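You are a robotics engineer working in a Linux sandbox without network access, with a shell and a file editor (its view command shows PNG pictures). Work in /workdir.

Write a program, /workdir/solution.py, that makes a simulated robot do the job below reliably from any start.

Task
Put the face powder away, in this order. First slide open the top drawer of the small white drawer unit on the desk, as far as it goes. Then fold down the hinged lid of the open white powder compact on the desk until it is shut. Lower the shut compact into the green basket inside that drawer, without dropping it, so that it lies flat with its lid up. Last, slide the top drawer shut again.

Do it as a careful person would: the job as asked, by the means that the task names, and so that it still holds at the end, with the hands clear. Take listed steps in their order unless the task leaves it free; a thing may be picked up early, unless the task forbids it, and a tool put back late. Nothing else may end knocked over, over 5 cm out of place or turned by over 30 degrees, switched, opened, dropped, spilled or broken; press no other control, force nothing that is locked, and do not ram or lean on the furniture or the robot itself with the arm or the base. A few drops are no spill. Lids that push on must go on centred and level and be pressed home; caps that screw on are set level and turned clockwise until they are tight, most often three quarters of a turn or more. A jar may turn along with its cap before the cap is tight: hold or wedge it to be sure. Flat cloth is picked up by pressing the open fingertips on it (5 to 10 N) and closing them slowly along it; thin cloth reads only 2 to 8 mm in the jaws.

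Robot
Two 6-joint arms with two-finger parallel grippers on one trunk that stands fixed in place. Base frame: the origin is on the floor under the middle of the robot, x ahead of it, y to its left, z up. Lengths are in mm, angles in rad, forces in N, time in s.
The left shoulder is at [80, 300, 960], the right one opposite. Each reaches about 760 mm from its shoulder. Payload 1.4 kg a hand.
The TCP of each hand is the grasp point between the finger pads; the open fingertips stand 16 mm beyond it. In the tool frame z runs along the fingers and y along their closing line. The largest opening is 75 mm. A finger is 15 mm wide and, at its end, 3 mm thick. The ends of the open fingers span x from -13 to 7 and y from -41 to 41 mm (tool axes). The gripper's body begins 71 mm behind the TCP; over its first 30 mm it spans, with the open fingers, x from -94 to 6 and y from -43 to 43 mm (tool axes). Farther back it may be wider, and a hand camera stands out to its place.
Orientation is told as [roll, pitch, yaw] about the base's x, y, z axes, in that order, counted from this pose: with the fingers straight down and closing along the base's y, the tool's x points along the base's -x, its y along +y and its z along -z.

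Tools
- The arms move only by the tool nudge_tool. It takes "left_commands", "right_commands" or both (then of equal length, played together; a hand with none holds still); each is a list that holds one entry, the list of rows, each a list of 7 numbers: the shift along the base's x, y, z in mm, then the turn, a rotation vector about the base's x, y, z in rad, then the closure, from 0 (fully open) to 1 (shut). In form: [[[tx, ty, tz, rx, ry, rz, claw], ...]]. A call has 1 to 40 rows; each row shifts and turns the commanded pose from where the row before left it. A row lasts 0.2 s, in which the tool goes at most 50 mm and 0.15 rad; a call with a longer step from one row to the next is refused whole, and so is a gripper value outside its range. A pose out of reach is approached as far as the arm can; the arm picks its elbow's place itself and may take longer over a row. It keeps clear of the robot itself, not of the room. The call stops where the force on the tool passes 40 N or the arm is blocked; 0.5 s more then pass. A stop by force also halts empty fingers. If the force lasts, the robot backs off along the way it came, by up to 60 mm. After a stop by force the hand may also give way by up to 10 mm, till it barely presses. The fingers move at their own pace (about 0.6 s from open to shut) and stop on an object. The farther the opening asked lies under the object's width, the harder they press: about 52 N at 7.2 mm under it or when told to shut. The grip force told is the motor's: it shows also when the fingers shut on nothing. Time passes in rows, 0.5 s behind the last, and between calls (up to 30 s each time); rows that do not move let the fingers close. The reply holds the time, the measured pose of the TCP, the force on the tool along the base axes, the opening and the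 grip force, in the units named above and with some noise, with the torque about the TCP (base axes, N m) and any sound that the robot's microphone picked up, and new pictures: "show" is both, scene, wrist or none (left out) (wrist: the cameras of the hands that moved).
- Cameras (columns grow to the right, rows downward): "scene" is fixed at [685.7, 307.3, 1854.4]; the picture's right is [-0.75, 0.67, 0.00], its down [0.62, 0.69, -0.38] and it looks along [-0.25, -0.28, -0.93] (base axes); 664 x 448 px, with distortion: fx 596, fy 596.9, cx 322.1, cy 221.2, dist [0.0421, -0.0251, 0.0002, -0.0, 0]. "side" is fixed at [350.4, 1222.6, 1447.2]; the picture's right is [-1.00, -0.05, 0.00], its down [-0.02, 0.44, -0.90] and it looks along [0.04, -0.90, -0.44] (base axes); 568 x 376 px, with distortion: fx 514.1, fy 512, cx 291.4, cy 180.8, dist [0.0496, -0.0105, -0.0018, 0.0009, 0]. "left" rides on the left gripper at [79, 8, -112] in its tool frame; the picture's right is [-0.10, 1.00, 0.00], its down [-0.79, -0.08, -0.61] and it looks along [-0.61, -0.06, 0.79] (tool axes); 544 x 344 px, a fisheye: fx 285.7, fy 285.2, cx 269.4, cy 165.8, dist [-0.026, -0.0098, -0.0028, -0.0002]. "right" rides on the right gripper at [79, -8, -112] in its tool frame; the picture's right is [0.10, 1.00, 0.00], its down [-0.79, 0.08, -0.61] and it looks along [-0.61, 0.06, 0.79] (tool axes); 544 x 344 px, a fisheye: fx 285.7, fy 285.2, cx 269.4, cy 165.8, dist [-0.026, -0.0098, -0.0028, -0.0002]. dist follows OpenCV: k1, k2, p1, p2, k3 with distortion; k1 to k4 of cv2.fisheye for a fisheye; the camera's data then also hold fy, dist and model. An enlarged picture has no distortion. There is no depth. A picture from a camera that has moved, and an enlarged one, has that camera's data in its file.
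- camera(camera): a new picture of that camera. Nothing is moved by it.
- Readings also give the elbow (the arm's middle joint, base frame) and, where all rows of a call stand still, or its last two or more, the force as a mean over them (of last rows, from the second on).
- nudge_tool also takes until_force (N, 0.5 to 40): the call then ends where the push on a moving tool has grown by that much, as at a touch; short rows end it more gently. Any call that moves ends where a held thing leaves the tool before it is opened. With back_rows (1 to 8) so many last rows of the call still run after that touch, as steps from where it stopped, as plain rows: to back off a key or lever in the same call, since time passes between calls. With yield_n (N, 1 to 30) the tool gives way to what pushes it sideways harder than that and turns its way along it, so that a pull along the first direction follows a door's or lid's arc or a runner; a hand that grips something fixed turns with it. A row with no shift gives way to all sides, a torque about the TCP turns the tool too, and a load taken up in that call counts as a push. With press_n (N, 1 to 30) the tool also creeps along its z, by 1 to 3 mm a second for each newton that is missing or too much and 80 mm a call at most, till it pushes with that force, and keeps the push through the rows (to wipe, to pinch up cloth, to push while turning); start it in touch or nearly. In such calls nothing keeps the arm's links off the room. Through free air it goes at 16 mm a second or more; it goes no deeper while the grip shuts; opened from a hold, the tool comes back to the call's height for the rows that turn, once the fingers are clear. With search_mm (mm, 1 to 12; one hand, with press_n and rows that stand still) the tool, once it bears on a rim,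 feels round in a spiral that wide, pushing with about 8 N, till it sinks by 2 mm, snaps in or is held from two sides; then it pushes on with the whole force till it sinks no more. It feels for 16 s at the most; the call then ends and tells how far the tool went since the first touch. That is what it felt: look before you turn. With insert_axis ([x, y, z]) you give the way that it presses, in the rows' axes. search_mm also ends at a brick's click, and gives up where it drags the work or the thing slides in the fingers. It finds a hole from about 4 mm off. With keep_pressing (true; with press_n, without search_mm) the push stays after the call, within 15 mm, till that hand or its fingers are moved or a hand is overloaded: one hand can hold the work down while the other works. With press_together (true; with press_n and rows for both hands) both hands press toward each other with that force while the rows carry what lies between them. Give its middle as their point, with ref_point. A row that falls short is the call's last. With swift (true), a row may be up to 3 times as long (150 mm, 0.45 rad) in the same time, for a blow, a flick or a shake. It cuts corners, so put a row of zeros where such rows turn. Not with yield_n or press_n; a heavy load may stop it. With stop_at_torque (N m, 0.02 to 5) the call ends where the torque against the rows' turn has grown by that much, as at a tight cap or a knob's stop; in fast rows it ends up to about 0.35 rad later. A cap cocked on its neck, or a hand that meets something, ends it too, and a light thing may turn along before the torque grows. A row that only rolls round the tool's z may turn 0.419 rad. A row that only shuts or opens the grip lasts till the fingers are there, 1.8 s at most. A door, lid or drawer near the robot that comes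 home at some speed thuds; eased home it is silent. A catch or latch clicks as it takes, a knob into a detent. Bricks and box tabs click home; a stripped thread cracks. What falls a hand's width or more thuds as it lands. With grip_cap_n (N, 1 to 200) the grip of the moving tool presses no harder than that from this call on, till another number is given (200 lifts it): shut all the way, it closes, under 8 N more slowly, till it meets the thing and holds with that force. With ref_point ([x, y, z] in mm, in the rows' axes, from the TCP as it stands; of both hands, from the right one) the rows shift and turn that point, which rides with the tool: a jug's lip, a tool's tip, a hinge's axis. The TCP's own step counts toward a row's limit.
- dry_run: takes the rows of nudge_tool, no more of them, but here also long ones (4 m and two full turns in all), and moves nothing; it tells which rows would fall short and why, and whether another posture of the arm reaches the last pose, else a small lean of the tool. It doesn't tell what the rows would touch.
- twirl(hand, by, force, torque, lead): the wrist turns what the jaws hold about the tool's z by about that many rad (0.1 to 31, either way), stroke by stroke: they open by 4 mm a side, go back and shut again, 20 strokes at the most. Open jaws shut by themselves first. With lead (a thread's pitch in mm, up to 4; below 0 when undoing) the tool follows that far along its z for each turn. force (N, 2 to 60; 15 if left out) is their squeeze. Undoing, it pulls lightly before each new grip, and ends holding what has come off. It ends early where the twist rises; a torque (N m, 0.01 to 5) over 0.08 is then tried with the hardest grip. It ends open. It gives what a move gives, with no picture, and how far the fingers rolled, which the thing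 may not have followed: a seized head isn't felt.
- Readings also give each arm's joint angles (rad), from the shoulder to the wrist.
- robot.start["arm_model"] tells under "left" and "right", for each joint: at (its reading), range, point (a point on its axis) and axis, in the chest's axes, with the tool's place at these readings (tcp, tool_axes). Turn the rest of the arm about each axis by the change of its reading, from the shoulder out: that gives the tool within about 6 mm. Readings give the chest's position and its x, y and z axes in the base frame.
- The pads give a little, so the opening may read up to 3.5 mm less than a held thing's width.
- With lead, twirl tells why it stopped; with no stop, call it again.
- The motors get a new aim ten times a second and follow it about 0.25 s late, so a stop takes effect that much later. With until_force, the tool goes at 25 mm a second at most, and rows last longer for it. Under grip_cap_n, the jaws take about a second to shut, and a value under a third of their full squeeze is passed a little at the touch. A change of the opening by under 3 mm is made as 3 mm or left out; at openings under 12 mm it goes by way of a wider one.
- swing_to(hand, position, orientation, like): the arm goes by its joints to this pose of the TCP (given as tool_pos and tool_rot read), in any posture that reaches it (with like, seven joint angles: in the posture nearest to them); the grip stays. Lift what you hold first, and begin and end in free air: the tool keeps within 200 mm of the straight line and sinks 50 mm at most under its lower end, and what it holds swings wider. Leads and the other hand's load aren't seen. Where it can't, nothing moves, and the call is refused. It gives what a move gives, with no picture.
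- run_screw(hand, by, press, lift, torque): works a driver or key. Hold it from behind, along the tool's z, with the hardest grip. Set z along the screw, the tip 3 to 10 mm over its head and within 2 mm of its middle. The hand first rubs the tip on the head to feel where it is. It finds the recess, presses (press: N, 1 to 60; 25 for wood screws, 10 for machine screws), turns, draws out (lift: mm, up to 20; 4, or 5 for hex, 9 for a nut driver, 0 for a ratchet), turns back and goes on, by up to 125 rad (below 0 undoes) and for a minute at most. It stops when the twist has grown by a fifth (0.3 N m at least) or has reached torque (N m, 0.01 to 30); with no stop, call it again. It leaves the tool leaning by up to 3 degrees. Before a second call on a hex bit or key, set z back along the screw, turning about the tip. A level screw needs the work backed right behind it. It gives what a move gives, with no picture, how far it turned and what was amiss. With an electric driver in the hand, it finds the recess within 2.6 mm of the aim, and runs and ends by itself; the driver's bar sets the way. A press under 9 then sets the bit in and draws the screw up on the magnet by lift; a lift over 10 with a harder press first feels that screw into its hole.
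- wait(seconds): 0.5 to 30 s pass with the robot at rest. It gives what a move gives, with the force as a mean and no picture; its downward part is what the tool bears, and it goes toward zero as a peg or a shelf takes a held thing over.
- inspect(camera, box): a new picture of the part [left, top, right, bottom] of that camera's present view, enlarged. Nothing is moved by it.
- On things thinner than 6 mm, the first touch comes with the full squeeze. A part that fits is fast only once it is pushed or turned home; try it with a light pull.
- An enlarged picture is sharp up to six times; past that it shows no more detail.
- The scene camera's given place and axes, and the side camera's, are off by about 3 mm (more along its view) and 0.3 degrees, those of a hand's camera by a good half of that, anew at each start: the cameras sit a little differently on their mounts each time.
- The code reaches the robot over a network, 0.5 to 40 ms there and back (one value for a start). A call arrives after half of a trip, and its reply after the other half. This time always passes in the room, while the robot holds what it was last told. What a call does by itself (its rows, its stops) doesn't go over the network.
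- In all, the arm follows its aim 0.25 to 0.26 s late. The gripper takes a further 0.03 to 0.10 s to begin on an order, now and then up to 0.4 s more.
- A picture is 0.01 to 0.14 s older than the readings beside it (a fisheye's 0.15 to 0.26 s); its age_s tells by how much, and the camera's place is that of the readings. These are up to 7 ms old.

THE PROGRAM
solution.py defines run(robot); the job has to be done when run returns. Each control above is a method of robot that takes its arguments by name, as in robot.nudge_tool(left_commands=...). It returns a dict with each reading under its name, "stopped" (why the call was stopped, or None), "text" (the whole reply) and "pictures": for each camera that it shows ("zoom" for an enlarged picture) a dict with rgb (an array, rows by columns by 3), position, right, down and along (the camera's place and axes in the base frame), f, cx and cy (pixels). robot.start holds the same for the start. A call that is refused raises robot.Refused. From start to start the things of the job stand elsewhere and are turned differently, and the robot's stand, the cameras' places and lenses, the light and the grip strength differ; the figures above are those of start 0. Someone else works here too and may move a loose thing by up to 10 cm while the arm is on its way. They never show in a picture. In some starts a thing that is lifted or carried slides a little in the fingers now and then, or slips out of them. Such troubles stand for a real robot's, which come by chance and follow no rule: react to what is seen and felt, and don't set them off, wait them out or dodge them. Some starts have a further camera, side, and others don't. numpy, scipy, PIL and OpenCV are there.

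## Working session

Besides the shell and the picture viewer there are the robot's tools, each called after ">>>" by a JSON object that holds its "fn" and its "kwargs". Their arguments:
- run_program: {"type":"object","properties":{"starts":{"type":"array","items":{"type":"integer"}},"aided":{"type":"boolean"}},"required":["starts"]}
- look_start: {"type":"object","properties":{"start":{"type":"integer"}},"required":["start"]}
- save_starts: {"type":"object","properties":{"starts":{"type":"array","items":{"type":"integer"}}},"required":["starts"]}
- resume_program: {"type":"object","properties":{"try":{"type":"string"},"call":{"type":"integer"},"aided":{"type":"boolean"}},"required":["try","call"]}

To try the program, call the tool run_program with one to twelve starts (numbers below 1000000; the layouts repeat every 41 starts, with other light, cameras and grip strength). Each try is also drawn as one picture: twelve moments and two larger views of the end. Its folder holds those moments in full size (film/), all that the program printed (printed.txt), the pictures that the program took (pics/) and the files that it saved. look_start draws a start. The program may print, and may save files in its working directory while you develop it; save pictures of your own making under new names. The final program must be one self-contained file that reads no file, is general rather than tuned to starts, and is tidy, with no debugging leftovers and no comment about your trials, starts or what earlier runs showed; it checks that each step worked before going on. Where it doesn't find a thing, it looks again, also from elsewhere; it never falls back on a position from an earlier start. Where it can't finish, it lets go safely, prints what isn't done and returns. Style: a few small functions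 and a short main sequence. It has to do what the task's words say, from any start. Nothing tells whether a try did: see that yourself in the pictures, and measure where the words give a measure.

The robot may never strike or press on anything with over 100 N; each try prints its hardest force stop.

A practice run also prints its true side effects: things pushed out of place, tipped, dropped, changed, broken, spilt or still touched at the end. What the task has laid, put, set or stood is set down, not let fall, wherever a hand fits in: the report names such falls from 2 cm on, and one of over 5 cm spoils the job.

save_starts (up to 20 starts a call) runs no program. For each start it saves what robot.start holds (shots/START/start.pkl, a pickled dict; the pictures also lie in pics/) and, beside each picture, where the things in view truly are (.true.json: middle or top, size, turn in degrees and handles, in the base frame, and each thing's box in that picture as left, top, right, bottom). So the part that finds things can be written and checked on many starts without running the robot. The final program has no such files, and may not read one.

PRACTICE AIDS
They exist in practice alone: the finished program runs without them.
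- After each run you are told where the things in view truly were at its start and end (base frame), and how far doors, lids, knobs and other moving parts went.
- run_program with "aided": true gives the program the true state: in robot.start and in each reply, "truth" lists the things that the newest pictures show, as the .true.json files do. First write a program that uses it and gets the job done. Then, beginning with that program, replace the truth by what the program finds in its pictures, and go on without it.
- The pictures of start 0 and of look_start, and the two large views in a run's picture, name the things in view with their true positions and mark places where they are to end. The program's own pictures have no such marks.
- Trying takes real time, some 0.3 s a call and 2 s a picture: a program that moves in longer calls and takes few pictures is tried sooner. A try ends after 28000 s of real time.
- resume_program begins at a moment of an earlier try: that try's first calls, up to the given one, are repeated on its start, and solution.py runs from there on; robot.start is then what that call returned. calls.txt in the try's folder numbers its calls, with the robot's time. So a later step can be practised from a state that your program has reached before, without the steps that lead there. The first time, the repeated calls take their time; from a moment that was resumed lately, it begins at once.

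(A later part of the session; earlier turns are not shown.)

View /tmp/m.png

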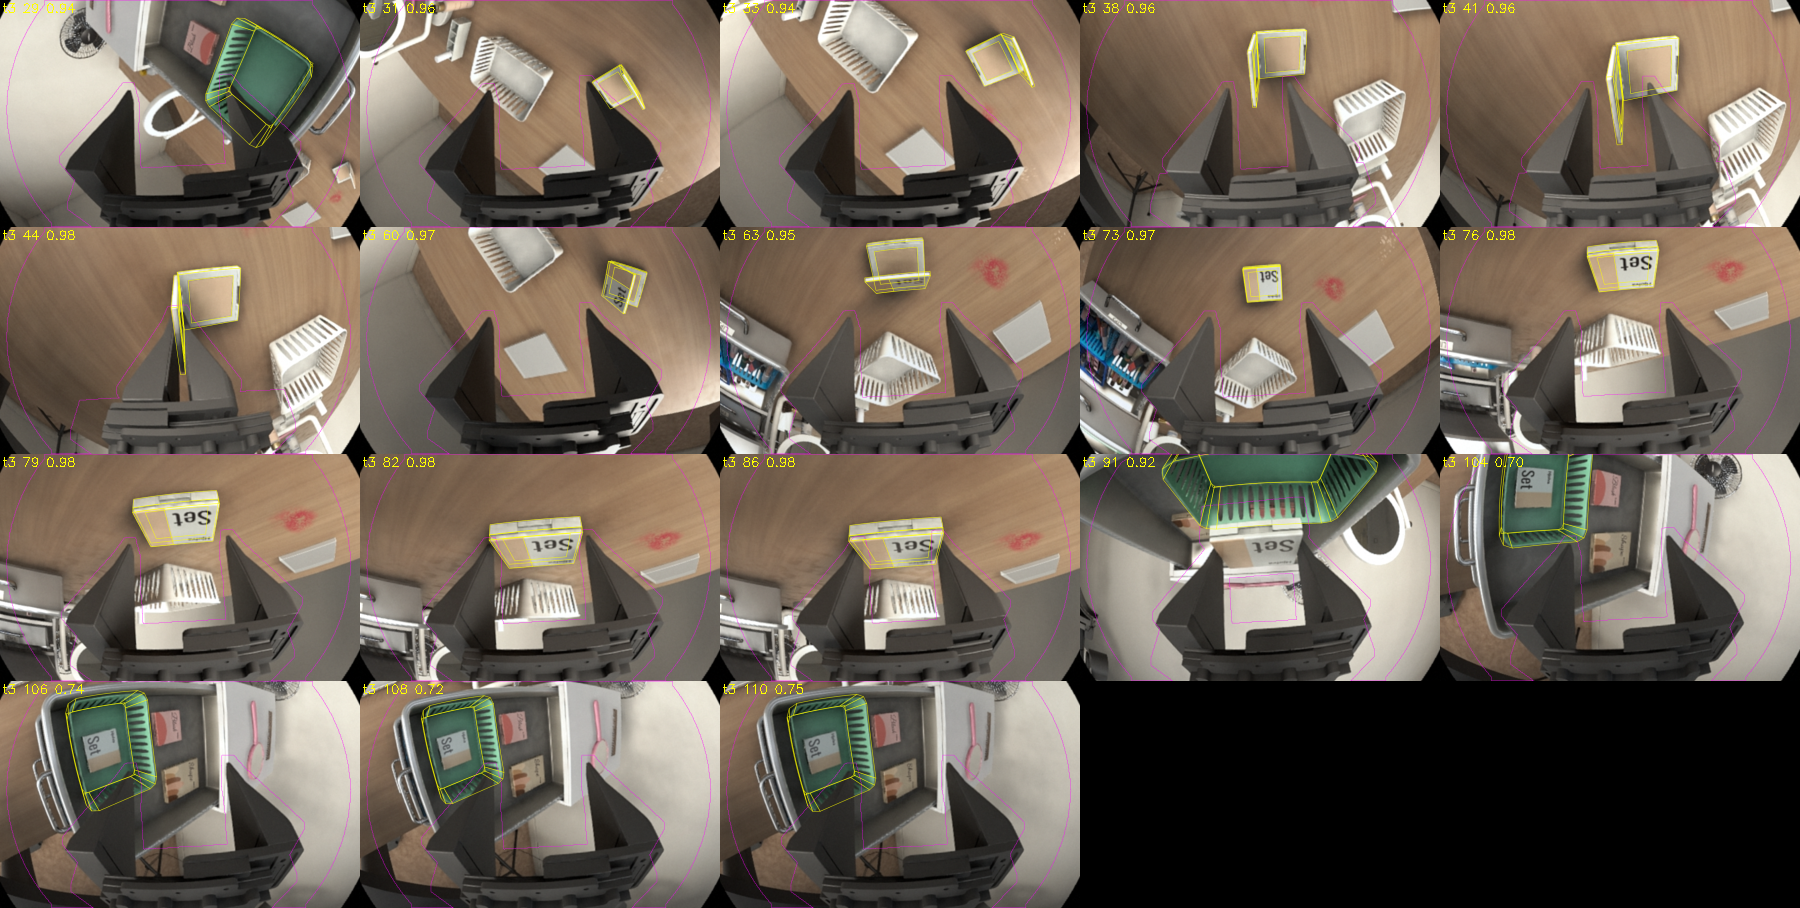

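```bash
cd /workdir; ls; ls dev runs; wc -l dev/p*.py; cat dev/p1_base.py
```

```text
dev
mont.py
pics
runs
shots
solution.py
start0
tab.py
dev:
__pycache__
build.py
fits.py
kin.py
lp.py
mot.py
old_exp.py
p1_base.py
p2_vision.py
p3_plan.py
p4_task.py
place_study.py
show.py
vis.py
vt.py
wrap.py

runs:
002_start1
004_start0
005_start0
006_start0
007_start1
008_start0
009_start0
010_start2
010_start3
010_start4
010_start6
011_start3
  128 dev/p1_base.py
  185 dev/p2_vision.py
  185 dev/p3_plan.py
  292 dev/p4_task.py
   60 dev/place_study.py
  850 total
"""Put the powder compact away: open the top drawer, shut the compact, lay it in the green basket, shut the drawer.

Things are found by drawing a model of them and matching it with the hand cameras' pictures.
Lengths are in mm, angles in rad, and all places are in the robot's base frame.
"""
from collections import namedtuple

import cv2
import numpy as np
from numpy.linalg import norm
from scipy.optimize import least_squares
from scipy.spatial.transform import Rotation

X, Y, Z = np.eye(3)
DOWN = np.diag([-1.0, 1.0, -1.0])
DEG = np.pi / 180
DESK = 720.0
HANDLE = DESK + 234         # height of the top drawer's handle
FLOOR = HANDLE - 32         # height of the basket's floor in that drawer
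TRAVEL = 320                # how far that drawer comes out

# A thing as a hand sees it: its place and heading, its lid's angle, and the tilt that the hand's reading is off by.
Thing = namedtuple("Thing", "at yaw lid tilt score evidence", defaults=(0.0, 0 * Z, 0.0, 0.0))


class Failed(Exception):
    """A step cannot be finished."""


# ---------------------------------------------------------------- geometry

def unit(vector):
    return vector / (norm(vector, axis=-1, keepdims=True) + 1e-9)


def dot(a, b):
    return np.sum(a * b, axis=-1)


def turn(angle, axis):
    return Rotation.from_rotvec(np.multiply.outer(angle, axis)).as_matrix()


def heading(yaw):
    return turn(yaw, Z)[..., 0]


def bearing(vector):
    return np.arctan2(vector[..., 1], vector[..., 0])


def wrap(angle, period=2 * np.pi):
    return (angle + period / 2) % period - period / 2


def leaning(yaw, lean, roll=0.0):
    """Tool axes with the fingers swung from straight down toward the heading yaw."""
    return turn(yaw, Z) @ turn(-lean, Y) @ DOWN @ turn(roll, Z)


def grid(*values):
    """Every combination of the values, as one flat array for each."""
    return [axis.ravel() for axis in np.meshgrid(*values, indexing="ij")]


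def box(low, high):
    """The faces of a box (top, bottom, front, back, left, right), each anticlockwise from outside."""
    corners = np.column_stack(grid(*zip(low, high))).astype(float)
    return corners[[[1, 5, 7, 3], [0, 2, 6, 4], [4, 6, 7, 5], [0, 1, 3, 2], [2, 3, 7, 6], [0, 4, 5, 1]]]


def outside(points, low, high):
    """Signed distance of points from a box."""
    beyond = np.maximum(np.subtract(low, points), points - high)
    return norm(np.maximum(beyond, 0), axis=-1) + np.minimum(beyond.max(-1), 0)


def finger(side, gap):
    """Points on the edges of one finger, in tool axes."""
    z = np.linspace(-58, 16, 9)
    front = np.interp(z, [-58, -35, -15, 0, 16], [-94, -55, -33, -22, -13])
    thick = np.interp(z, [-58, -35, -15, 0, 16], [27, 18, 10, 6, 3])
    return np.vstack([np.column_stack([7 + (front - 7) * share, side * (gap / 2 + thick * layer), z])
                      for share in (0, 0.5, 1) for layer in (0, 1)])


# ---------------------------------------------------------------- the hands

class Hand:
    """One arm: its latest readings and its moves."""

    def __init__(self, robot, name):
        self.robot, self.name, self.claw, self.heard = robot, name, 0.0, ""
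        self.base = np.add(robot.start["chest position"], [60, 300 if name == "left" else -300, 0])
        self.read(robot.start)

    def read(self, reply):
        self.at = np.array(reply[self.name + "_tool_pos"])
        self.axes = Rotation.from_euler("xyz", reply[self.name + "_tool_rot"]).as_matrix() @ DOWN
        self.gap = reply[self.name + "_finger_gap"]
        self.stopped = reply["stopped"]
        self.heard += reply.get("heard", "")
        return reply

    def nudge(self, shift=0 * Z, spin=0 * Z, gap=None, pace=35, **options):
        """Shift and turn the commanded pose, at most pace mm a row."""
        if gap is not None:
            self.claw = 1 - gap / 75
        count = int(np.clip(np.ceil(max(norm(shift) / pace, norm(spin) / min(pace / 200, 0.13))), 1, 40))
        row = [float(value) for value in (*shift / count, *spin / count, self.claw)]
        return self.read(self.robot.nudge_tool(**{self.name + "_commands": [[row] * count]}, **options))

    def go(self, at, axes=None, within=None, **options):
        """Move to a pose; the soft joints need corrections to come within a few mm of it."""
        axes = self.axes if axes is None else axes
        for _ in range(4):
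            self.nudge(at - self.at, Rotation.from_matrix(axes @ self.axes.T).as_rotvec(), **options)
            if self.stopped or within is None or norm(at - self.at) < within:
                break

    def grip(self, force):
        """Shut the fingers and tell the width of what they hold."""
        self.nudge(gap=0, grip_cap_n=force)
        self.nudge()
        return self.gap

    def bearing_to(self, place):
        return bearing(place - self.base)
```

```bash
cd /workdir; cat dev/p2_vision.py dev/p3_plan.py
```

```text
from p1_base import *
# ---------------------------------------------------------------- what things look like
# A model is a list of (faces, shade), painted in order; x points to the thing's front.
# Its first part outlines what is compared; a part without a shade (a mirror) is left out.

def compact_model(lid):
    def swung(faces):
        return faces @ turn(-lid, Y).T + [-30, 0, 8]
    return [(np.vstack([box((-39, -39, -3), (39, 39, 14)), swung(box((0, -39, -7), (69, 39, 11)))]), 0),
            (box((-30, -30, 0), (30, 30, 8)), 1), (box((-22, -23, 8), (22, 23, 8))[:1], 0.25),
            (swung(box((0, -30, 0), (60, 30, 4))), 1), (swung(box((8, -23, 0), (53, 23, 0))[1:2]), 0.3),
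            (swung(box((9, -19, 0), (48, 19, 0))[1:2]), None),
            (swung(box((0, 8, 4), (60, 30, 4))[:1]), 0.25)]


def unit_model(_):
    def strip(depth, half, low, high):
        return box((depth, -half, low), (depth, half, high))[2:3]
    parts = [(strip(-33, 160, -146, 66), 1)]
    for z in (-96, 0):
        parts += [(strip(-33, 148, z - 37, z + 44), 0), (strip(-28, 127, z - 33, z + 26), 0.45),
                  (strip(-24, 141, z + 25, z + 32), 0.9), (strip(-27, 24, z + 9, z + 22), 0.7),
                  (strip(0, 38, z - 2, z + 4), 0.9)]
    return parts


def basket_model(_):
    angles = np.arange(12) // 3 * 90 * DEG + np.arange(12) % 3 * 45 * DEG
    middles = np.repeat([[1, 1, 0], [-1, 1, 0], [-1, -1, 0], [1, -1, 0]], 3, axis=0)
    rim = middles * [46.5, 63.5, 0] + 16 * heading(angles) + 54 * Z
    foot = middles * [42, 57.5, 0] + 10 * heading(angles)
    walls = np.stack([foot, np.roll(foot, -1, 0), np.roll(rim, -1, 0), rim], axis=1)
    return [(box((-80, -97, -5), (80, 97, 62)), 0), (walls, 0.75), (walls[:, ::-1], 0.75),
            (box((-52, -67, 0), (52, 67, 0))[:1], 1)]


def whiteness(red, green, blue):
    return np.minimum(red, blue) - np.maximum(red, green)


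def brightness(red, green, blue):
    return red + green + blue


def greenness(red, green, blue):
    return np.clip(green - np.maximum(red, blue) + 0.3 * (green - red), 0, 0.3)


NOTHING = Thing(0 * Z, 0.0)
Kind = namedtuple("Kind", "model feature level middle radius grain")
COMPACT = Kind(compact_model, whiteness, DESK, np.array([-10, 0, 20]), 70, 14)
UNIT = Kind(unit_model, brightness, HANDLE, np.array([-30, 0, -40]), 180, 14)
BASKET = Kind(basket_model, greenness, FLOOR, np.array([0, 0, 35]), 125, 30)


# ---------------------------------------------------------------- finding them

def paint(parts, axes, origin, rays, soft):
    """The shades that rays from the camera meet on a model, and how far it covers them."""
    image, cover = np.zeros(len(rays), np.float32), None
    for faces, shade in parts:
        corners = faces @ axes.T + origin
        edges = unit(np.cross(np.roll(corners, -1, 1), corners))
        edges = edges[dot(edges[:, 0], corners[:, 2]) > 0].astype(np.float32)
        inside = np.clip(0.5 + edges @ rays.T / np.float32(soft), 0, 1)
        across = np.maximum(inside[:, :2] + inside[:, 2:] - 1, 0)
        share = np.minimum((across[:, 0] * across[:, 1]).sum(0), 1)
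        if shade is None:
            cover *= 1 - share
        else:
            image += share * (shade - image)
            cover = share if cover is None else cover
    return image, cover


def detail(image, weight, sigma):
    """An image without its slow changes, which come from the light."""
    weight = weight.astype(np.float32)
    return (image - cv2.GaussianBlur(image * weight, (0, 0), sigma) / (cv2.GaussianBlur(weight, (0, 0), sigma) + 1e-6)) * weight


def alike(one, other, within):
    return (norm(one.at - other.at) < within and abs(wrap(one.yaw - other.yaw)) < within * DEG
            and abs(one.lid - other.lid) < 45 * DEG)


class View:
    """A new picture from a hand's camera, with the hand itself blanked out."""

    def __init__(self, hand, screens=()):
        self.picture = picture = hand.nudge(show="wrist")["pictures"][hand.name]
        self.eye, self.tool = np.array(picture["position"]), hand.at
        self.rgb = np.log(picture["rgb"].astype(np.float32) + 6)
        rows, columns = np.indices(self.rgb.shape[:2])
        hidden = (np.hypot(columns - picture["cx"], rows - picture["cy"]) > 0.93 * picture["f"]).astype(np.uint8)
        parts = [np.column_stack(grid([-94, -45, 4], np.linspace(-50, 50, 7), [-66, -85]))]
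        parts += [finger(side, hand.gap).reshape(6, 9, 3)[:, first:first + 4].reshape(-1, 3)
                  for side in (-1, 1) for first in (0, 3, 6)]
        for points in [part @ hand.axes.T + hand.at for part in parts] + list(screens):
            cv2.fillConvexPoly(hidden, cv2.convexHull(self.pixels(points - self.eye).astype(np.int32)), 1)
        self.known = 1 - cv2.dilate(hidden, np.ones((11, 11))).astype(np.float32)

    def pixels(self, rays):
        x, y, z = np.array([self.picture[key] for key in ("right", "down", "along")]) @ rays.T
        off = np.hypot(x, y) + 1e-9
        angle = np.minimum(np.arctan2(off, z), 1.3)
        scale = angle * np.polyval([*self.picture["dist"][::-1], 1], angle ** 2) / off
        return np.column_stack([self.picture["cx"] + self.picture["f"] * x * scale,
                                self.picture["cy"] + self.picture["fy"] * y * scale]).astype(np.float32)

    def patch(self, kind, middle, half, pitch, blur):
        """Rays through a square round a place, pitch mm apart; what they see; where that is known; its softness."""
        sight = middle - self.eye
        right = unit(np.cross(self.picture["down"], sight))
        steps = np.arange(-half, half + 1) * pitch
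        rays = sight + steps[:, None] * right + steps[:, None, None] * unit(np.cross(sight, right))
        where = self.pixels(rays.reshape(-1, 3)).reshape(len(steps), -1, 2)
        sigma = blur * pitch / norm(sight) * self.picture["f"]
        seen = kind.feature(*cv2.split(self.rgb)) * self.known
        seen, known = (cv2.remap(cv2.GaussianBlur(layer, (0, 0), sigma), where, None, cv2.INTER_LINEAR)
                       for layer in (seen, self.known))
        return rays, seen / (known + 1e-3), known > 0.7, np.hypot(3 * sigma, 3) / self.picture["f"]

    def search(self, kind, places, yaws, lids=(0,), rolls=(0,), tries=6):
        """The best match of a model near any of the places."""
        pitch, found = kind.radius / 18, []
        for place in places:
            rays, seen, known, soft = self.patch(kind, place + kind.middle * Z, 28, pitch, 0.7)
            seen = detail(seen, known, kind.grain / pitch)
            if seen[14:-14, 14:-14].max() < 0.04:
                continue
            inner = unit(rays[10:-10, 10:-10]).reshape(-1, 3).astype(np.float32)
            layers = [known * seen ** power for power in range(3)]
            for yaw, lid, roll in zip(*grid(yaws, lids, rolls)):
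                tilt = roll * heading(yaw)
                drawn, cover = (layer.reshape(37, 37) for layer in
                                paint(kind.model(lid), turn(1, tilt) @ turn(yaw, Z), place - self.eye, inner, soft))
                drawn = detail(drawn, cover, kind.grain / pitch)
                both, in_seen, in_drawn = (cv2.matchTemplate(layers[i], cover * drawn ** (2 - i), cv2.TM_CCORR)
                                           for i in (1, 2, 0))
                evidence = (np.maximum(both, 0) ** 2 / (np.abs(in_seen * in_drawn) + 0.02)) ** 2 * in_drawn
                row, column = np.unravel_index(evidence.argmax(), evidence.shape)
                at = place + rays[row + 18, column + 18] - rays[28, 28]
                found.append(Thing(self.tool + (at - self.tool) @ turn(1, tilt), yaw, lid, tilt, 0, evidence.max()))
        best = []
        for thing in sorted(found, key=lambda thing: -thing.evidence):
            if len(best) < tries and not any(alike(thing, other, 30) for other in best):
                best.append(thing)
        return max((self.fit(kind, thing) for thing in best), key=lambda thing: thing.evidence, default=NOTHING)

    def fit(self, kind, thing):
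        """Refine a guess. The thing stands upright, so a tilt in the picture is the error of the hand's reading."""
        state = np.r_[self.tool + turn(1, thing.tilt) @ (thing.at - self.tool), thing.yaw, thing.lid, thing.tilt[:2]]
        steps = np.array([3, 3, 3, 0.05, 0.1, 0.05, 0.05])

        def told(state):
            tilt = np.append(state[5:], 0)
            return Thing(self.tool + (state[:3] - self.tool) @ turn(1, tilt), state[3], state[4], tilt)

        def drawn(state, rays):
            axes = turn(1, np.append(state[5:], 0)) @ turn(state[3], Z)
            return paint(kind.model(state[4]), axes, state[:3] - self.eye, rays, soft)

        def pattern(state):
            image = np.zeros(used.shape, np.float32)
            image[used] = drawn(state, rays[used])[0]
            return detail(image, used, kind.grain / pitch)[used]

        def misfit(change):
            trial = state + (change - 10) * steps
            doubts = np.r_[(told(trial).at[2] - kind.level) / 8, trial[5:] / (3 * DEG)]
            return np.r_[25 * (unit(pattern(trial)) - seen), doubts, (change - 10) / 15]

        for half in (20, 45):
            pitch = kind.radius / half
            rays, seen, known, soft = self.patch(kind, state[:3] + turn(state[3], Z) @ kind.middle, half, pitch, 0.6)
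            rays = unit(rays).astype(np.float32)
            used = known & (drawn(state, rays.reshape(-1, 3))[1].reshape(known.shape) > 0.5)
            if used.sum() < 60:
                return NOTHING
            seen = unit(detail(seen, used, kind.grain / pitch)[used])
            result = least_squares(misfit, np.full(7, 10.0), diff_step=0.005, max_nfev=15, ftol=2e-3)
            state = state + (result.x - 10) * steps
        score = max(0, 1 - result.cost / 25 ** 2)
        return told(state)._replace(score=score, evidence=score ** 4 * norm(pattern(state) * pitch) ** 2)
from p2_vision import *
# ---------------------------------------------------------------- planning the left arm's poses
# These functions take arrays of tool poses: at (n, 3) and axes (n, 3, 3).

HAND_BALLS = np.array([[x, y, -86, 17] for x in (-85, -45, -5) for y in (-35, 35)]
                      + [[-44, 0, -120, 33], [-44, 0, -160, 33], [20, 4, -116, 9], [50, 6, -117, 9], [86, 9, -121, 19]])


def carried(points, at, axes):
    return at[:, None] + points @ axes.swapaxes(1, 2)


def seen_from(thing, points):
    """Points in a thing's own level frame; heights stay as they are."""
    return (points - thing.at * [1, 1, 0]) @ turn(thing.yaw, Z)


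def posture(hand, at, axes):
    """How far the joints are from their limits (as mm), and balls (x, y, z, radius) that enclose hand and forearm."""
    wrist = at + axes @ [-44, 0, -166.7]
    radial = unit((wrist - hand.base) * [1, 1, 0])
    side = np.cross(Z, radial)
    link = unit(axes[..., 2] - dot(axes[..., 2], side)[:, None] * side)
    front, joint, shoulder = np.cross(link, side), wrist - 73.8 * link, hand.base + 20 * radial
    reach = norm(joint - shoulder, axis=1)
    pitch = np.arctan2(joint[:, 2] - shoulder[:, 2], dot(joint - shoulder, radial))
    bend = np.arccos(np.minimum(reach / 516, 1))
    elbow = shoulder + 264 * (np.cos(pitch + bend)[:, None] * radial + np.sin(pitch + bend)[:, None] * Z)
    flex = pitch - bend - np.arctan2(link[:, 2], dot(link, radial)) - 13.8 * DEG
    roll = np.arccos(np.clip(-dot(axes[..., 0], front), -1, 1))
    spare = np.min([516 - reach, reach - 100, 250 * (88 * DEG - abs(flex)), 150 * (118 * DEG - roll),
                    250 * (pitch + bend + 28 * DEG), 250 * (0.95 - abs(dot(axes[..., 2], side)))], axis=0)
    arm = np.stack([wrist + 50 * front] + [joint + share * (elbow - joint) for share in (0, 0.25, 0.5, 0.75)], axis=1)
    centres = np.concatenate([carried(HAND_BALLS[:, :3], at, axes), arm], axis=1)
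    return spare, centres, np.r_[HAND_BALLS[:, 3], 40, 40, 32, 32, 32]


def room(hand, at, axes, drawer, gap=40):
    """The least distance of the arm from its limits, the desk, the open drawers and the robot's trunk."""
    spare, centres, radii = posture(hand, at, axes)
    over_desk = (centres[..., 2] - radii).min(1) - DESK
    tips = carried(np.vstack([finger(-1, gap), finger(1, gap)])[::2], at, axes)
    points, radii = np.concatenate([centres, tips], axis=1), np.r_[radii, np.zeros(tips.shape[1])]
    local = seen_from(drawer, points)
    clear = np.min([outside(local, (-700, -145, 0), (-22, 145, HANDLE + 33)),
                    outside(local, (-30, -50, 0), (4, 50, HANDLE + 5)),
                    outside(local, (-700, 165, 0), (-130, 400, HANDLE + 110)),
                    outside(points - hand.base, (-200, -800, -160), (110, 132, -97))], axis=0)
    return np.min([spare + 10, over_desk, (clear - radii).min(1)], axis=0)


def cheapest(cost, space, wanted=30):
    """The index of the best candidate, given what each costs and how much room it leaves."""
    best = np.argmin(cost + np.maximum(wanted - space, 0) ** 2 / 8)
    if space[best] < -5:
        raise Failed("the arm has no room to work there")
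    return best


def between(start, end, shares):
    spin = Rotation.from_matrix(end[1] @ start[1].T).as_rotvec()
    return start[0] + np.outer(shares, end[0] - start[0]), turn(shares, spin) @ start[1]


def travel(hand, at, axes, drawer, **options):
    """Move through free air: straight if that is clear, else by a point in front of the drawer."""
    start, end = (hand.at, hand.axes), (at, axes)
    ahead = work_spot(hand, drawer) * [1, 1, 0]
    places = [ahead + (DESK + height) * Z for height in (170, 250, 330)]
    places += [pose[0] * [1, 1, 0] + out * heading(drawer.yaw) + max(at[2], hand.at[2]) * Z
               for pose in (start, end) for out in (0, 70)]
    stances = [hand.axes, axes, leaning(0, 15 * DEG), leaning(-20 * DEG, 45 * DEG)]
    routes = [[end]] + [[(place, stance), end] for place in places for stance in stances]
    spaces, lengths = [], []
    for route in routes:
        legs = [between(a, b, np.linspace(0.1, 0.9, 7)) for a, b in zip([start] + route, route)]
        spaces.append(room(hand, *map(np.concatenate, zip(*legs)), drawer, hand.gap).min())
        lengths.append(sum(norm(b[0] - a[0]) + 100 * norm(b[1] - a[1]) for a, b in zip([start] + route, route)))
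    for pose in routes[cheapest(np.array(lengths) / 20, np.array(spaces))]:
        hand.go(*pose, **options)


def work_spot(hand, drawer):
    """The place on the desk in front of the open drawer where the arm has room on all sides."""
    arc = hand.base * [1, 1, 0] + 365 * heading(np.arange(-45, 46) * DEG) + DESK * Z
    return arc[np.argmin(abs(seen_from(drawer, arc)[:, 0] - 175))]


def look_at(hand, target, distance, drawer, screens=()):
    """Bring the camera to where it sees a place from as steeply above as it can."""
    swing, lean, roll, aside, far = grid(np.array([-20, 0, 20]) * DEG, np.arange(0, 61, 10) * DEG,
                                         np.arange(-100, 101, 25) * DEG, [-0.5, 0, 0.5], np.array([0.85, 1, 1.15]))
    axes = leaning(hand.bearing_to(target) + swing, lean, roll)
    sight = unit(np.column_stack([np.full_like(aside, -0.38), aside, np.full_like(aside, 0.92)]))
    at = target - dot(axes, ([79, 8, -112] + sight * (far * distance)[:, None])[:, None])
    slant = np.arccos(-dot(axes[:, 2], sight)) / DEG
    cost = np.maximum(slant, 15) + 60 * abs(far - 1) + 12 * abs(aside) + 5 * norm(axes - hand.axes, axis=(1, 2))
    best = cheapest(cost, room(hand, at, axes, drawer, 75), 40)
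    travel(hand, at[best], axes[best], drawer, gap=75)
    return View(hand, screens)


def lid_pose(hinge, yaw, lid, side, lean, reach=48):
    """The tool pose that pinches the lid by its faces, reach mm from the hinge."""
    frame = turn(yaw, Z) @ turn(-lid, Y)
    pinch = turn(side * 90 * DEG, X) @ turn(-90 * DEG, Y) @ turn(-lean, Y)
    return hinge + frame @ [reach, 0, 2], frame @ pinch


def hinge_of(compact):
    return compact.at + turn(compact.yaw, Z) @ [-30, 0, 8]


def plan_pinch(hand, compact, drawer):
    """Choose the way round and the leans for pinching the lid: (lid angle, side, lean)."""
    lid, side, lean = grid(np.arange(60, 121, 5) * DEG, [-1, 1], np.arange(-15, 46, 5) * DEG)
    axes = lid_pose(0, compact.yaw, lid, side, lean)[1]
    at = np.tile(lid_pose(hinge_of(compact), compact.yaw, compact.lid, 1, 0)[0], (len(lid), 1))
    space = np.minimum(room(hand, at, axes, drawer), room(hand, at - 55 * axes[..., 2], axes, drawer))
    best = cheapest((0.7 * abs(lid - compact.lid + 5 * DEG) + 0.5 * abs(lean)) / DEG, space)
    return lid[best], side[best], lean[best]


def plan_carry(hand, compact, drawer, lid, side, lean):
    """Tool poses that bring the pinched compact to the work spot, turn it to face the robot and fold its lid."""
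    share = np.linspace(0, 1, 7)
    facing = hand.bearing_to(work_spot(hand, drawer)) + np.pi
    start = hinge_of(compact)
    end = hinge_of(Thing(work_spot(hand, drawer) + (compact.at[2] - DESK) * Z, facing))
    hinges = start + np.outer(np.minimum(1.5 * share, 1), end - start) + 14 * Z
    lids = lid + np.minimum(3 * share, 1) * (min(lid, compact.lid) - lid)
    swing = wrap(facing - compact.yaw)
    ways = [compact.yaw + total * share ** late for total in (swing, swing - np.copysign(2 * np.pi, swing)) for late in (1, 2, 3)]
    paths = [lid_pose(hinges, yaws, lids, side, lean) for yaws in ways]
    carry = paths[cheapest(np.array([np.ptp(yaws) for yaws in ways]), np.array([room(hand, *path, drawer, 4)[1:].min() for path in paths]))]
    return carry, lid_pose(end, facing, np.linspace(lids[-1], 40 * DEG, 4), side, lean)


def grasp_height(lean):
    """How far the TCP stands over the fingertips' lowest corner."""
    return 16 * np.cos(lean) + 7 * np.sin(lean)


def from_wall(points, half, corner, top, thick):
    """Distance of points from the wall of an open box with rounded corners."""
    beyond = abs(points[..., :2]) - half + corner
    across = abs(norm(np.maximum(beyond, 0), axis=-1) + np.minimum(beyond.max(-1), 0) - corner) - thick
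    above = points[..., 2] - top
    return np.hypot(np.maximum(across, 0), np.maximum(above, 0)) + np.minimum(np.maximum(across, above), 0)


def room_in_basket(hand, at, axes, basket, drawer):
    """The least distance of the arm from its limits and from the walls of basket and drawer."""
    spare, centres, radii = posture(hand, at, axes)
    tips = carried(np.vstack([finger(side, 66).reshape(6, 9, 3)[[1, 5], 1:] for side in (-1, 1)]).reshape(-1, 3), at, axes)
    local = seen_from(basket, tips)
    taper = np.clip((basket.at[2] + 54 - local[..., 2:]) / 6, 0, 9)
    in_basket = from_wall(local, [61, 78] - taper, 16, basket.at[2] + 54, 2).min(1)
    local = seen_from(drawer, np.concatenate([centres, tips], axis=1)) + [228, 0, 0]
    in_drawer = from_wall(local, [200, 137], 20, basket.at[2] + 64, 6) - np.r_[radii, np.zeros(tips.shape[1])]
    return np.min([spare + 2, in_basket + 4, in_drawer.min(1)], axis=0)


def plan_landing(hand, basket, drawer, leans, level=None):
    """Where the compact is set down: (TCP, heading, lean). level is the lean at which it is held level."""
    yaw, lean, x, y = grid(hand.bearing_to(basket.at) + np.arange(-40, 41, 5) * DEG, leans,
                           np.arange(-24, 25, 4), np.arange(-40, 41, 5))
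    middle = basket.at + np.column_stack([x, y, 0 * x]) @ turn(basket.yaw, Z).T
    spread = 32 * (abs(np.cos(yaw - basket.yaw)) + abs(np.sin(yaw - basket.yaw)))
    on_floor = np.minimum(52 - abs(x), 67 - abs(y)) - spread
    yaw, lean, middle, on_floor = (values[on_floor > 3] for values in (yaw, lean, middle, on_floor))
    at = middle - 7 * heading(yaw) + np.outer(grasp_height(lean), Z)
    space = np.minimum(room_in_basket(hand, at, leaning(yaw, lean), basket, drawer), on_floor + 3)
    best = cheapest(0.1 * abs(lean - (level or 30 * DEG)) / DEG * (3 if level else 1), space, 22)
    return at[best], yaw[best], lean[best], space[best]


def plan_descent(hand, at, yaw, lean):
    """Tool poses straight down to the landing; higher up the hand has to lean more to reach."""
    path = []
    for rise in (80, 45, 20):
        leans = lean + np.arange(0, 31, 2) * DEG
        spare = posture(hand, np.tile(at + rise * Z, (len(leans), 1)), leaning(yaw, leans))[0]
        path.append((at + rise * Z, leaning(yaw, leans[np.argmax(np.minimum(spare, 4 + rise / 8))])))
    return path + [(at, leaning(yaw, lean))]
```

```bash
cd /workdir; cat dev/p4_task.py; cat dev/build.py dev/wrap.py
```

```text
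from p3_plan import *
# ---------------------------------------------------------------- the drawer (right hand)

def facing_drawer(yaw):
    """Level fingers, one over the other, turned so that the camera looks squarely at a front that faces yaw."""
    return leaning(yaw - 147 * DEG, 90 * DEG, 90 * DEG)


def find_handle(hand):
    """Find the shut top drawer, looking from one place after another."""
    for x, y, yaw in ((470, -20, 135), (450, -120, 135), (500, 60, 135), (470, -20, 160), (500, 40, 110)):
        hand.go(np.array([x, y, HANDLE + 25]), facing_drawer(yaw * DEG), gap=75)
        view = View(hand)
        ahead, aside = grid(np.arange(230, 480, 45), [-70, 0, 70])
        places = view.eye * [1, 1, 0] - np.column_stack([ahead, aside, 0 * ahead]) @ turn(yaw * DEG, Z).T + HANDLE * Z
        found = view.search(UNIT, places, (yaw + np.array([-10, 10])) * DEG, rolls=np.array([-6, 0, 6]) * DEG)
        if found.score > 0.62 and found.evidence > 350:
            hand.go(found.at + 110 * heading(found.yaw), facing_drawer(found.yaw))
            found = View(hand).fit(UNIT, found)
            if found.score > 0.6:
                return found
    raise Failed("the drawer unit was not found")


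def take_handle(hand, handle, axes):
    """Put the fingers over and under the bar and shut them; reach farther if they meet nothing."""
    out = heading(handle.yaw)
    hand.go(handle.at + 40 * out, axes, within=4, gap=50)
    for depth in (5, 20, 45, 70):
        hand.go(handle.at - depth * out, axes, within=7, pace=10)
        aim = hand.at
        if 3 < hand.grip(200) < 13:
            return aim
        hand.nudge(gap=50)
    raise Failed("the fingers did not get hold of the handle")


def slide(hand, aim, way, length):
    """Slide the held drawer till it stands at its stop, let go, and tell where the handle is."""
    start, lag, stuck = hand.at, 0.0, 0.0
    while stuck < 30 and hand.gap > 3:
        before, went = hand.at, norm(hand.at - start)
        if went > 60:
            way = unit((hand.at - start) * [1, 1, 0])
        step = np.clip(length - 25 - went - lag, 12, 60)
        shift = hand.at + way * (lag + step) - aim
        hand.nudge(shift, pace=max(step / 5, 4))
        if hand.stopped:
            aim, lag = hand.at, 0.0
            break
        moved = (hand.at - before) @ way
        aim, lag = aim + shift, lag + step - moved
        stuck = stuck + step - moved if moved < step / 3 and went > 60 else 0.0
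    hand.nudge(hand.at + way * min(lag, 8) - aim, pace=10)
    end = hand.at
    hand.nudge(gap=50)
    return end, way


def open_drawer(hand):
    """Pull the top drawer out to its stop. Tells the handle's place when shut and when open."""
    shut = find_handle(hand)
    axes = turn(1, shut.tilt) @ facing_drawer(shut.yaw)
    handle = shut
    for _ in range(3):
        aim = take_handle(hand, handle, axes)
        if handle is shut:
            shut = shut._replace(at=hand.at)
        end, way = slide(hand, aim, heading(handle.yaw), TRAVEL - norm(hand.at - shut.at))
        handle = shut._replace(at=end, yaw=bearing(way))
        hand.go(end + 55 * way, axes, pace=15)
        if norm(end - shut.at) > TRAVEL - 15:
            return shut, handle
    raise Failed("the drawer does not come out all the way")


def shut_drawer(hand, shut, handle):
    """Push the drawer home."""
    axes = turn(1, shut.tilt) @ facing_drawer(shut.yaw)
    for pose in way_clear(handle)[::-1]:
        hand.go(*pose, gap=50)
    hand.go(handle.at + 55 * heading(handle.yaw), axes)
    for _ in range(3):
        aim = take_handle(hand, handle, axes)
        end = slide(hand, aim, -heading(handle.yaw), norm(hand.at - shut.at))[0]
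        handle = handle._replace(at=end)
        hand.go(end + 110 * heading(handle.yaw), axes, pace=20)
        if (end - shut.at) @ heading(handle.yaw) < 8:
            return
    raise Failed("the drawer does not go home")


def way_clear(handle):
    """Poses that lead the right hand from the open drawer's handle out of the left hand's way."""
    return [(handle.at + 55 * heading(handle.yaw) + 110 * Z, leaning(10 * DEG, 60 * DEG, 60 * DEG)),
            (np.array([320, -360, HANDLE + 80]), leaning(0, 20 * DEG))]


# ---------------------------------------------------------------- the compact (left hand)

def find_compact(hand, drawer, near):
    """Search the desk for the compact, from near on, till a close look shows it plainly."""
    aims = [near] + [work_spot(hand, drawer) + [x, y, 0] for x, y in ((-70, -60), (60, 70), (-60, 90), (70, -70), (-90, -170))]
    while aims:
        aim = aims.pop(0)
        x, y = grid(np.arange(-140, 141, 70), np.arange(-210, 211, 70))
        places = aim * [1, 1, 0] + np.column_stack([x, y, DESK + 0 * x])
        view = look_at(hand, aim, 320, drawer)
        for _ in range(2):
            found = view.search(COMPACT, places[seen_from(drawer, places)[:, 0] > -20],
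                                np.arange(0, 360, 20) * DEG, np.array([0, 45, 100]) * DEG)
            if found.evidence < 200:
                break
            if norm(found.at - aim) < 50 and found.score > 0.8 and found.evidence > 300:
                return found
            aim, places = found.at, found.at[None]
            view = look_at(hand, aim, 290, drawer)
    raise Failed("the compact was not found")


def close_in(hand, compact, pose, offsets, **options):
    """Go to pose(compact) by way of the offsets, looking at each. Tells None, with the hand raised, if it has moved."""
    for offset in offsets:
        at, axes = pose(compact)
        hand.go(at + offset, turn(1, compact.tilt) @ axes, within=3, pace=15, **options)
        seen = View(hand).fit(COMPACT, compact)
        if seen.score < 0.7 or not alike(seen, compact, 25 if offset.any() else 9):
            hand.go(hand.at + offsets[0] - offset + 10 * Z, pace=15)
            return None
        compact = seen
    return compact


def holds(hand, compact, force, least, most):
    """Shut the fingers on the compact and see that they have it as planned."""
    if least < hand.grip(force) < most:
        seen = View(hand).fit(COMPACT, compact)
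        return seen.score > 0.65 and alike(seen, compact, 14)
    return False


def fold_lid(hand, compact, drawer):
    """Pinch the lid, bring the compact to the work spot and fold the lid most of the way down."""
    lid, side, lean = plan_pinch(hand, compact, drawer)

    def pose(compact):
        return lid_pose(hinge_of(compact), compact.yaw, compact.lid, 1, 0)[0], lid_pose(0, compact.yaw, lid, side, lean)[1]

    at, axes = pose(compact)
    travel(hand, at - 55 * axes[:, 2], axes, drawer)
    compact = close_in(hand, compact, pose, [-55 * axes[:, 2], 0 * Z], gap=45)
    if not compact:
        return at
    pinched = compact._replace(lid=min(lid, compact.lid))
    pinched = pinched._replace(at=pinched.at + 48 * (np.cos(compact.lid) - np.cos(pinched.lid)) * heading(compact.yaw))
    if holds(hand, pinched, 20, 1, 7):
        carry, fold = plan_carry(hand, pinched, drawer, lid, side, lean)
        for at, axes in list(zip(*carry)) + list(zip(*fold))[:4 if abs(lean) < 20 * DEG else 1]:
            hand.go(at, axes, pace=18)
            if hand.stopped or hand.gap < 1:
                break
    hand.nudge(gap=16)
    hand.go(hand.at - 50 * hand.axes[:, 2], pace=15)
    hand.go(hand.at + 30 * Z)
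    return at * [1, 1, 0] + DESK * Z


def press_lid(hand, compact, drawer):
    """Press the lid home with the shut fingertips. Tells whether its catch took."""
    yaw, lean = grid(hand.bearing_to(compact.at) + np.arange(-60, 61, 15) * DEG, np.array([12, 20, 30]) * DEG)

    def spot(compact, reach):
        return hinge_of(compact) + turn(compact.yaw, Z) @ [reach, 0, 21]

    space = room(hand, np.tile(spot(compact, 48), (len(yaw), 1)), leaning(yaw, lean), drawer)
    best = cheapest((lean + 0.2 * abs(wrap(yaw - compact.yaw - np.pi))) / DEG, space)
    axes = leaning(yaw[best], lean[best])
    travel(hand, spot(compact, 36) + 75 * Z, axes, drawer)
    compact = close_in(hand, compact, lambda seen: (spot(seen, 36), axes), [75 * Z], gap=75)
    if not compact:
        return False
    hand.go(spot(compact, 48 - 20 * np.sin(compact.lid)) + (10 + 55 * np.sin(compact.lid)) * Z, within=3, gap=0, grip_cap_n=40)
    hand.heard, pressed = "", 0
    hand.go(spot(compact, 48), pace=6)
    while "click" not in hand.heard and pressed < 90 and not hand.stopped:
        hand.nudge(-10 * Z, pace=5)
        pressed += 10
    hand.nudge((0 if hand.stopped else pressed) * Z + 60 * Z, pace=20)
    return "click" in hand.heard or abs(hand.at[2] - compact.at[2]) < 0


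def pick_up(hand, compact, drawer, lean):
    """Take the shut compact by two of its sides, with the hand leaning as it will in the basket."""
    quarter = np.arange(4) * 90 * DEG

    def pose(compact, quarter):
        yaw = compact.yaw + quarter
        return compact.at - 7 * heading(yaw) + grasp_height(lean) * Z, leaning(yaw, lean)

    quarter = quarter[cheapest(abs(wrap(compact.yaw + quarter - hand.bearing_to(compact.at))) / DEG / 5,
                               room(hand, *pose(compact, quarter), drawer, 75), 20)]
    at, axes = pose(compact, quarter)
    travel(hand, at + 65 * Z, axes, drawer, gap=75)
    compact = close_in(hand, compact, lambda seen: pose(seen, quarter), [65 * Z, 22 * Z, 0 * Z])
    if not compact:
        return None
    hand.nudge((pose(compact, quarter)[0][2] - hand.at[2] - 4) * Z, pace=4)
    held = holds(hand, compact, 30, 54, 63)
    hand.nudge(gap=0 if held else 75)
    hand.go(hand.at + 55 * Z, pace=12)
    return compact if held and hand.gap > 50 else None


# ---------------------------------------------------------------- the basket (left hand)

def front_wall(drawer):
    """Pieces of the open drawer's front, a little oversize, to blank out in pictures."""
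    return [box((-38, y, HANDLE - 40), (-18, y + 50, HANDLE + 38)).reshape(-1, 3) @ turn(drawer.yaw, Z).T
            + drawer.at * [1, 1, 0] for y in range(-150, 150, 50)]


def find_basket(hand, drawer):
    """Look down into the open drawer till the green basket shows plainly."""
    x, y = grid([-230, -165, -100], [-60, 0, 60])
    places = np.column_stack([x, y, FLOOR + 0 * x]) @ turn(drawer.yaw, Z).T + drawer.at * [1, 1, 0]
    aim = places[4] + 35 * heading(drawer.yaw) + 30 * Z
    for attempt in range(4):
        view = look_at(hand, aim, 270 + 25 * attempt, drawer)
        found = view.search(BASKET, places, np.arange(0, 180, 15) * DEG)
        if found.score > 0.8:
            return found, view
        aim = (found.at if found.score > 0.5 else places[2 * attempt]) + 30 * Z
    raise Failed("the green basket was not found")


def lay_down(hand, basket, drawer, lean, tilt):
    """Carry the held compact over the basket, lower it to the floor and let go. Tells whether it got there."""
    at, yaw, landing_lean, _ = plan_landing(hand, basket, drawer, np.array([lean]))
    path = plan_descent(hand, at, yaw, landing_lean)
    travel(hand, *path[0], drawer, pace=25)
    if hand.gap < 50:
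        return False
    held = box((-30, -30, -5), (45, 30, 16)).reshape(-1, 3) @ (hand.axes @ leaning(0, lean).T).T + hand.at - grasp_height(lean) * Z
    seen = View(hand, front_wall(drawer) + [held]).fit(BASKET, basket._replace(tilt=tilt))
    if seen.score > 0.7:
        basket = seen
    at, yaw, landing_lean, _ = plan_landing(hand, basket, drawer, lean + np.arange(-6, 7, 3) * DEG, lean)
    path = plan_descent(hand, at, yaw, landing_lean)
    for pose in path:
        hand.go(*pose, within=4, pace=10)
    hand.nudge(-8 * Z, pace=4)
    landed = hand.gap > 50
    hand.nudge(gap=68)
    hand.nudge(8 * Z)
    for pose in path[-2::-1]:
        hand.go(*pose, pace=12)
    return landed


def shut_and_stow(hand, drawer, done):
    basket = find_basket(hand, drawer)[0]
    near, latched = work_spot(hand, drawer) - 30 * (X + Y), False
    for _ in range(12):
        compact = find_compact(hand, drawer, near)
        near = compact.at
        if compact.lid > 55 * DEG:
            near, latched = fold_lid(hand, compact, drawer), False
        elif compact.lid > 12 * DEG or not latched:
            latched = press_lid(hand, compact, drawer)
        else:
            lean = plan_landing(hand, basket, drawer, np.arange(21, 43, 3) * DEG)[2]
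            held = pick_up(hand, compact, drawer, lean)
            if held and lay_down(hand, basket, drawer, lean, held.tilt):
                basket, view = find_basket(hand, drawer)
                return
    raise Failed("the compact could not be put away")


def run(robot):
    left, right = Hand(robot, "left"), Hand(robot, "right")
    aside = np.array([290, 480, HANDLE + 50]), leaning(20 * DEG, 10 * DEG)
    try:
        left.go(*aside)
        right.go(np.array([400, -250, HANDLE + 55]), leaning(5 * DEG, 40 * DEG, 20 * DEG))
        shut, drawer = open_drawer(right)
        for pose in way_clear(drawer):
            right.go(*pose)
        shut_and_stow(left, drawer, [])
        travel(left, *aside, drawer)
        shut_drawer(right, shut, drawer)
    except (Failed, robot.Refused) as error:
        print("Not done:", error)
import sys,re
src=''
for f in('p1_base','p2_vision','p3_plan','p4_task'):
    t=re.sub(r'^from p\d_\w+ import \*\n','\n\n',open(f'/workdir/dev/{f}.py').read()); src+=t
if 'final' not in sys.argv:
    src+='''

_run = run
def run(robot):
    import sys; sys.path.insert(0, '/workdir/dev')
    from wrap import Logged
    robot = Logged(robot); robot.watch(View, dict(COMPACT=COMPACT, UNIT=UNIT, BASKET=BASKET))
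    try: _run(robot)
    finally: robot.dump()
'''
open('/workdir/solution.py','w').write(src); compile(src,'s','exec'); print(len(src.splitlines()),'lines')
import pickle, numpy as np, sys, time, traceback
np.set_printoptions(precision=1,suppress=True,linewidth=170)
class Logged:
    def __init__(s,robot):
        s.r=robot; s.start=robot.start; s.Refused=robot.Refused; s.log=[('start',{},robot.start)]; s.truth={}; s.n=0; s.lines=[]; s.fits=[]
        s.note(robot.start)
    def note(s,r):
        for t in r.get('truth',[]): s.truth[t['name']]=t
    def brief(s,r):
        T={t['name']:t for t in r.get('truth',[])}; o=''
        if 'face drawer' in T: o+=f" D{T['face drawer']['now']:.0f}"
        c=T.get('setting powder compact')
        if c: o+=f" C{[int(v) for v in c['centre']]} y{(c['yaw']+90)%360-180:.0f} t{c['tilt']}"
        c=T.get('setting powder compact lid')
        if c: o+=f" L{c['now']:.0f}"
        c=T.get('green basket')
        if c: o+=f" B{[int(v) for v in c['centre'][:2]]} y{c['yaw']:.0f}"
        return o.replace(', ',',')
    def __getattr__(s,name):
        def call(**k):
            f=sys._getframe(1); names=[]
            while f and f.f_code.co_name!='run': names.append(f.f_code.co_name); f=f.f_back
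            tag='/'.join([n for n in names[::-1] if n not in('nudge','__init__','go','shut_and_stow')][-2:])
            r=getattr(s.r,name)(**k); s.n+=1
            s.log.append((tag,k,r)); s.note(r)
            line=f"{s.n:3d} {tag}"
            for h in('left','right'):
                if h+'_commands' in k:
                    d=np.sum(k[h+'_commands'][0],0)
                    line+=f" t{r['clock']:.0f} d{d[:3].round().astype(int).tolist()} p{np.round(r[h+'_tool_pos']).astype(int).tolist()} F{np.round(r[h+'_force']).astype(int).tolist()} g{r[h+'_finger_gap']:.0f}".replace(', ',',')
            ex=[f'!{a}: {str(v)[:50]}' for a,v in r.items() if not any(w in a for w in ('_tool_','_force','_torque','_gap','_joint','_elbow','chest','allow','truth','pictures','text','clock','stopped','taken',' force'))]
            s.lines.append(' '.join([line,('!'+r['stopped'][:110] if r['stopped'] else ''),*ex,s.brief(r) if r.get('pictures') else '']))
            return r
        return call
    def watch(s,View,kinds):
        depth=[0]
        for m in('fit','search'):
            def wrapped(v,kind,*a,_f=getattr(View,m),_m=m,**k):
                depth[0]+=1
                try: t=_f(v,kind,*a,**k)
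                finally: depth[0]-=1
                if not depth[0]:
                    name=[n for n,x in kinds.items() if x.model is kind.model][0]
                    s.fits.append((s.n,name,tuple(t),np.packbits(v.known>0)))
                    s.lines.append(f"      = {_m} {name} {t.at.round().astype(int).tolist()} y{(np.degrees(t.yaw)+180)%360-180:.0f} L{np.degrees(t.lid):.0f} tilt{np.degrees(t.tilt[:2])} s{t.score:.2f} e{t.evidence:.0f}".replace(', ',','))
                return t
            setattr(View,m,wrapped)
    def dump(s):
        pickle.dump([(t,k,{a:b for a,b in r.items() if a!='text'}) for t,k,r in s.log],open('log.pkl','wb'))
        pickle.dump(s.fits,open('fits.pkl','wb'))
        open('trace.txt','w').write('\n'.join(s.lines)+'\n')
```

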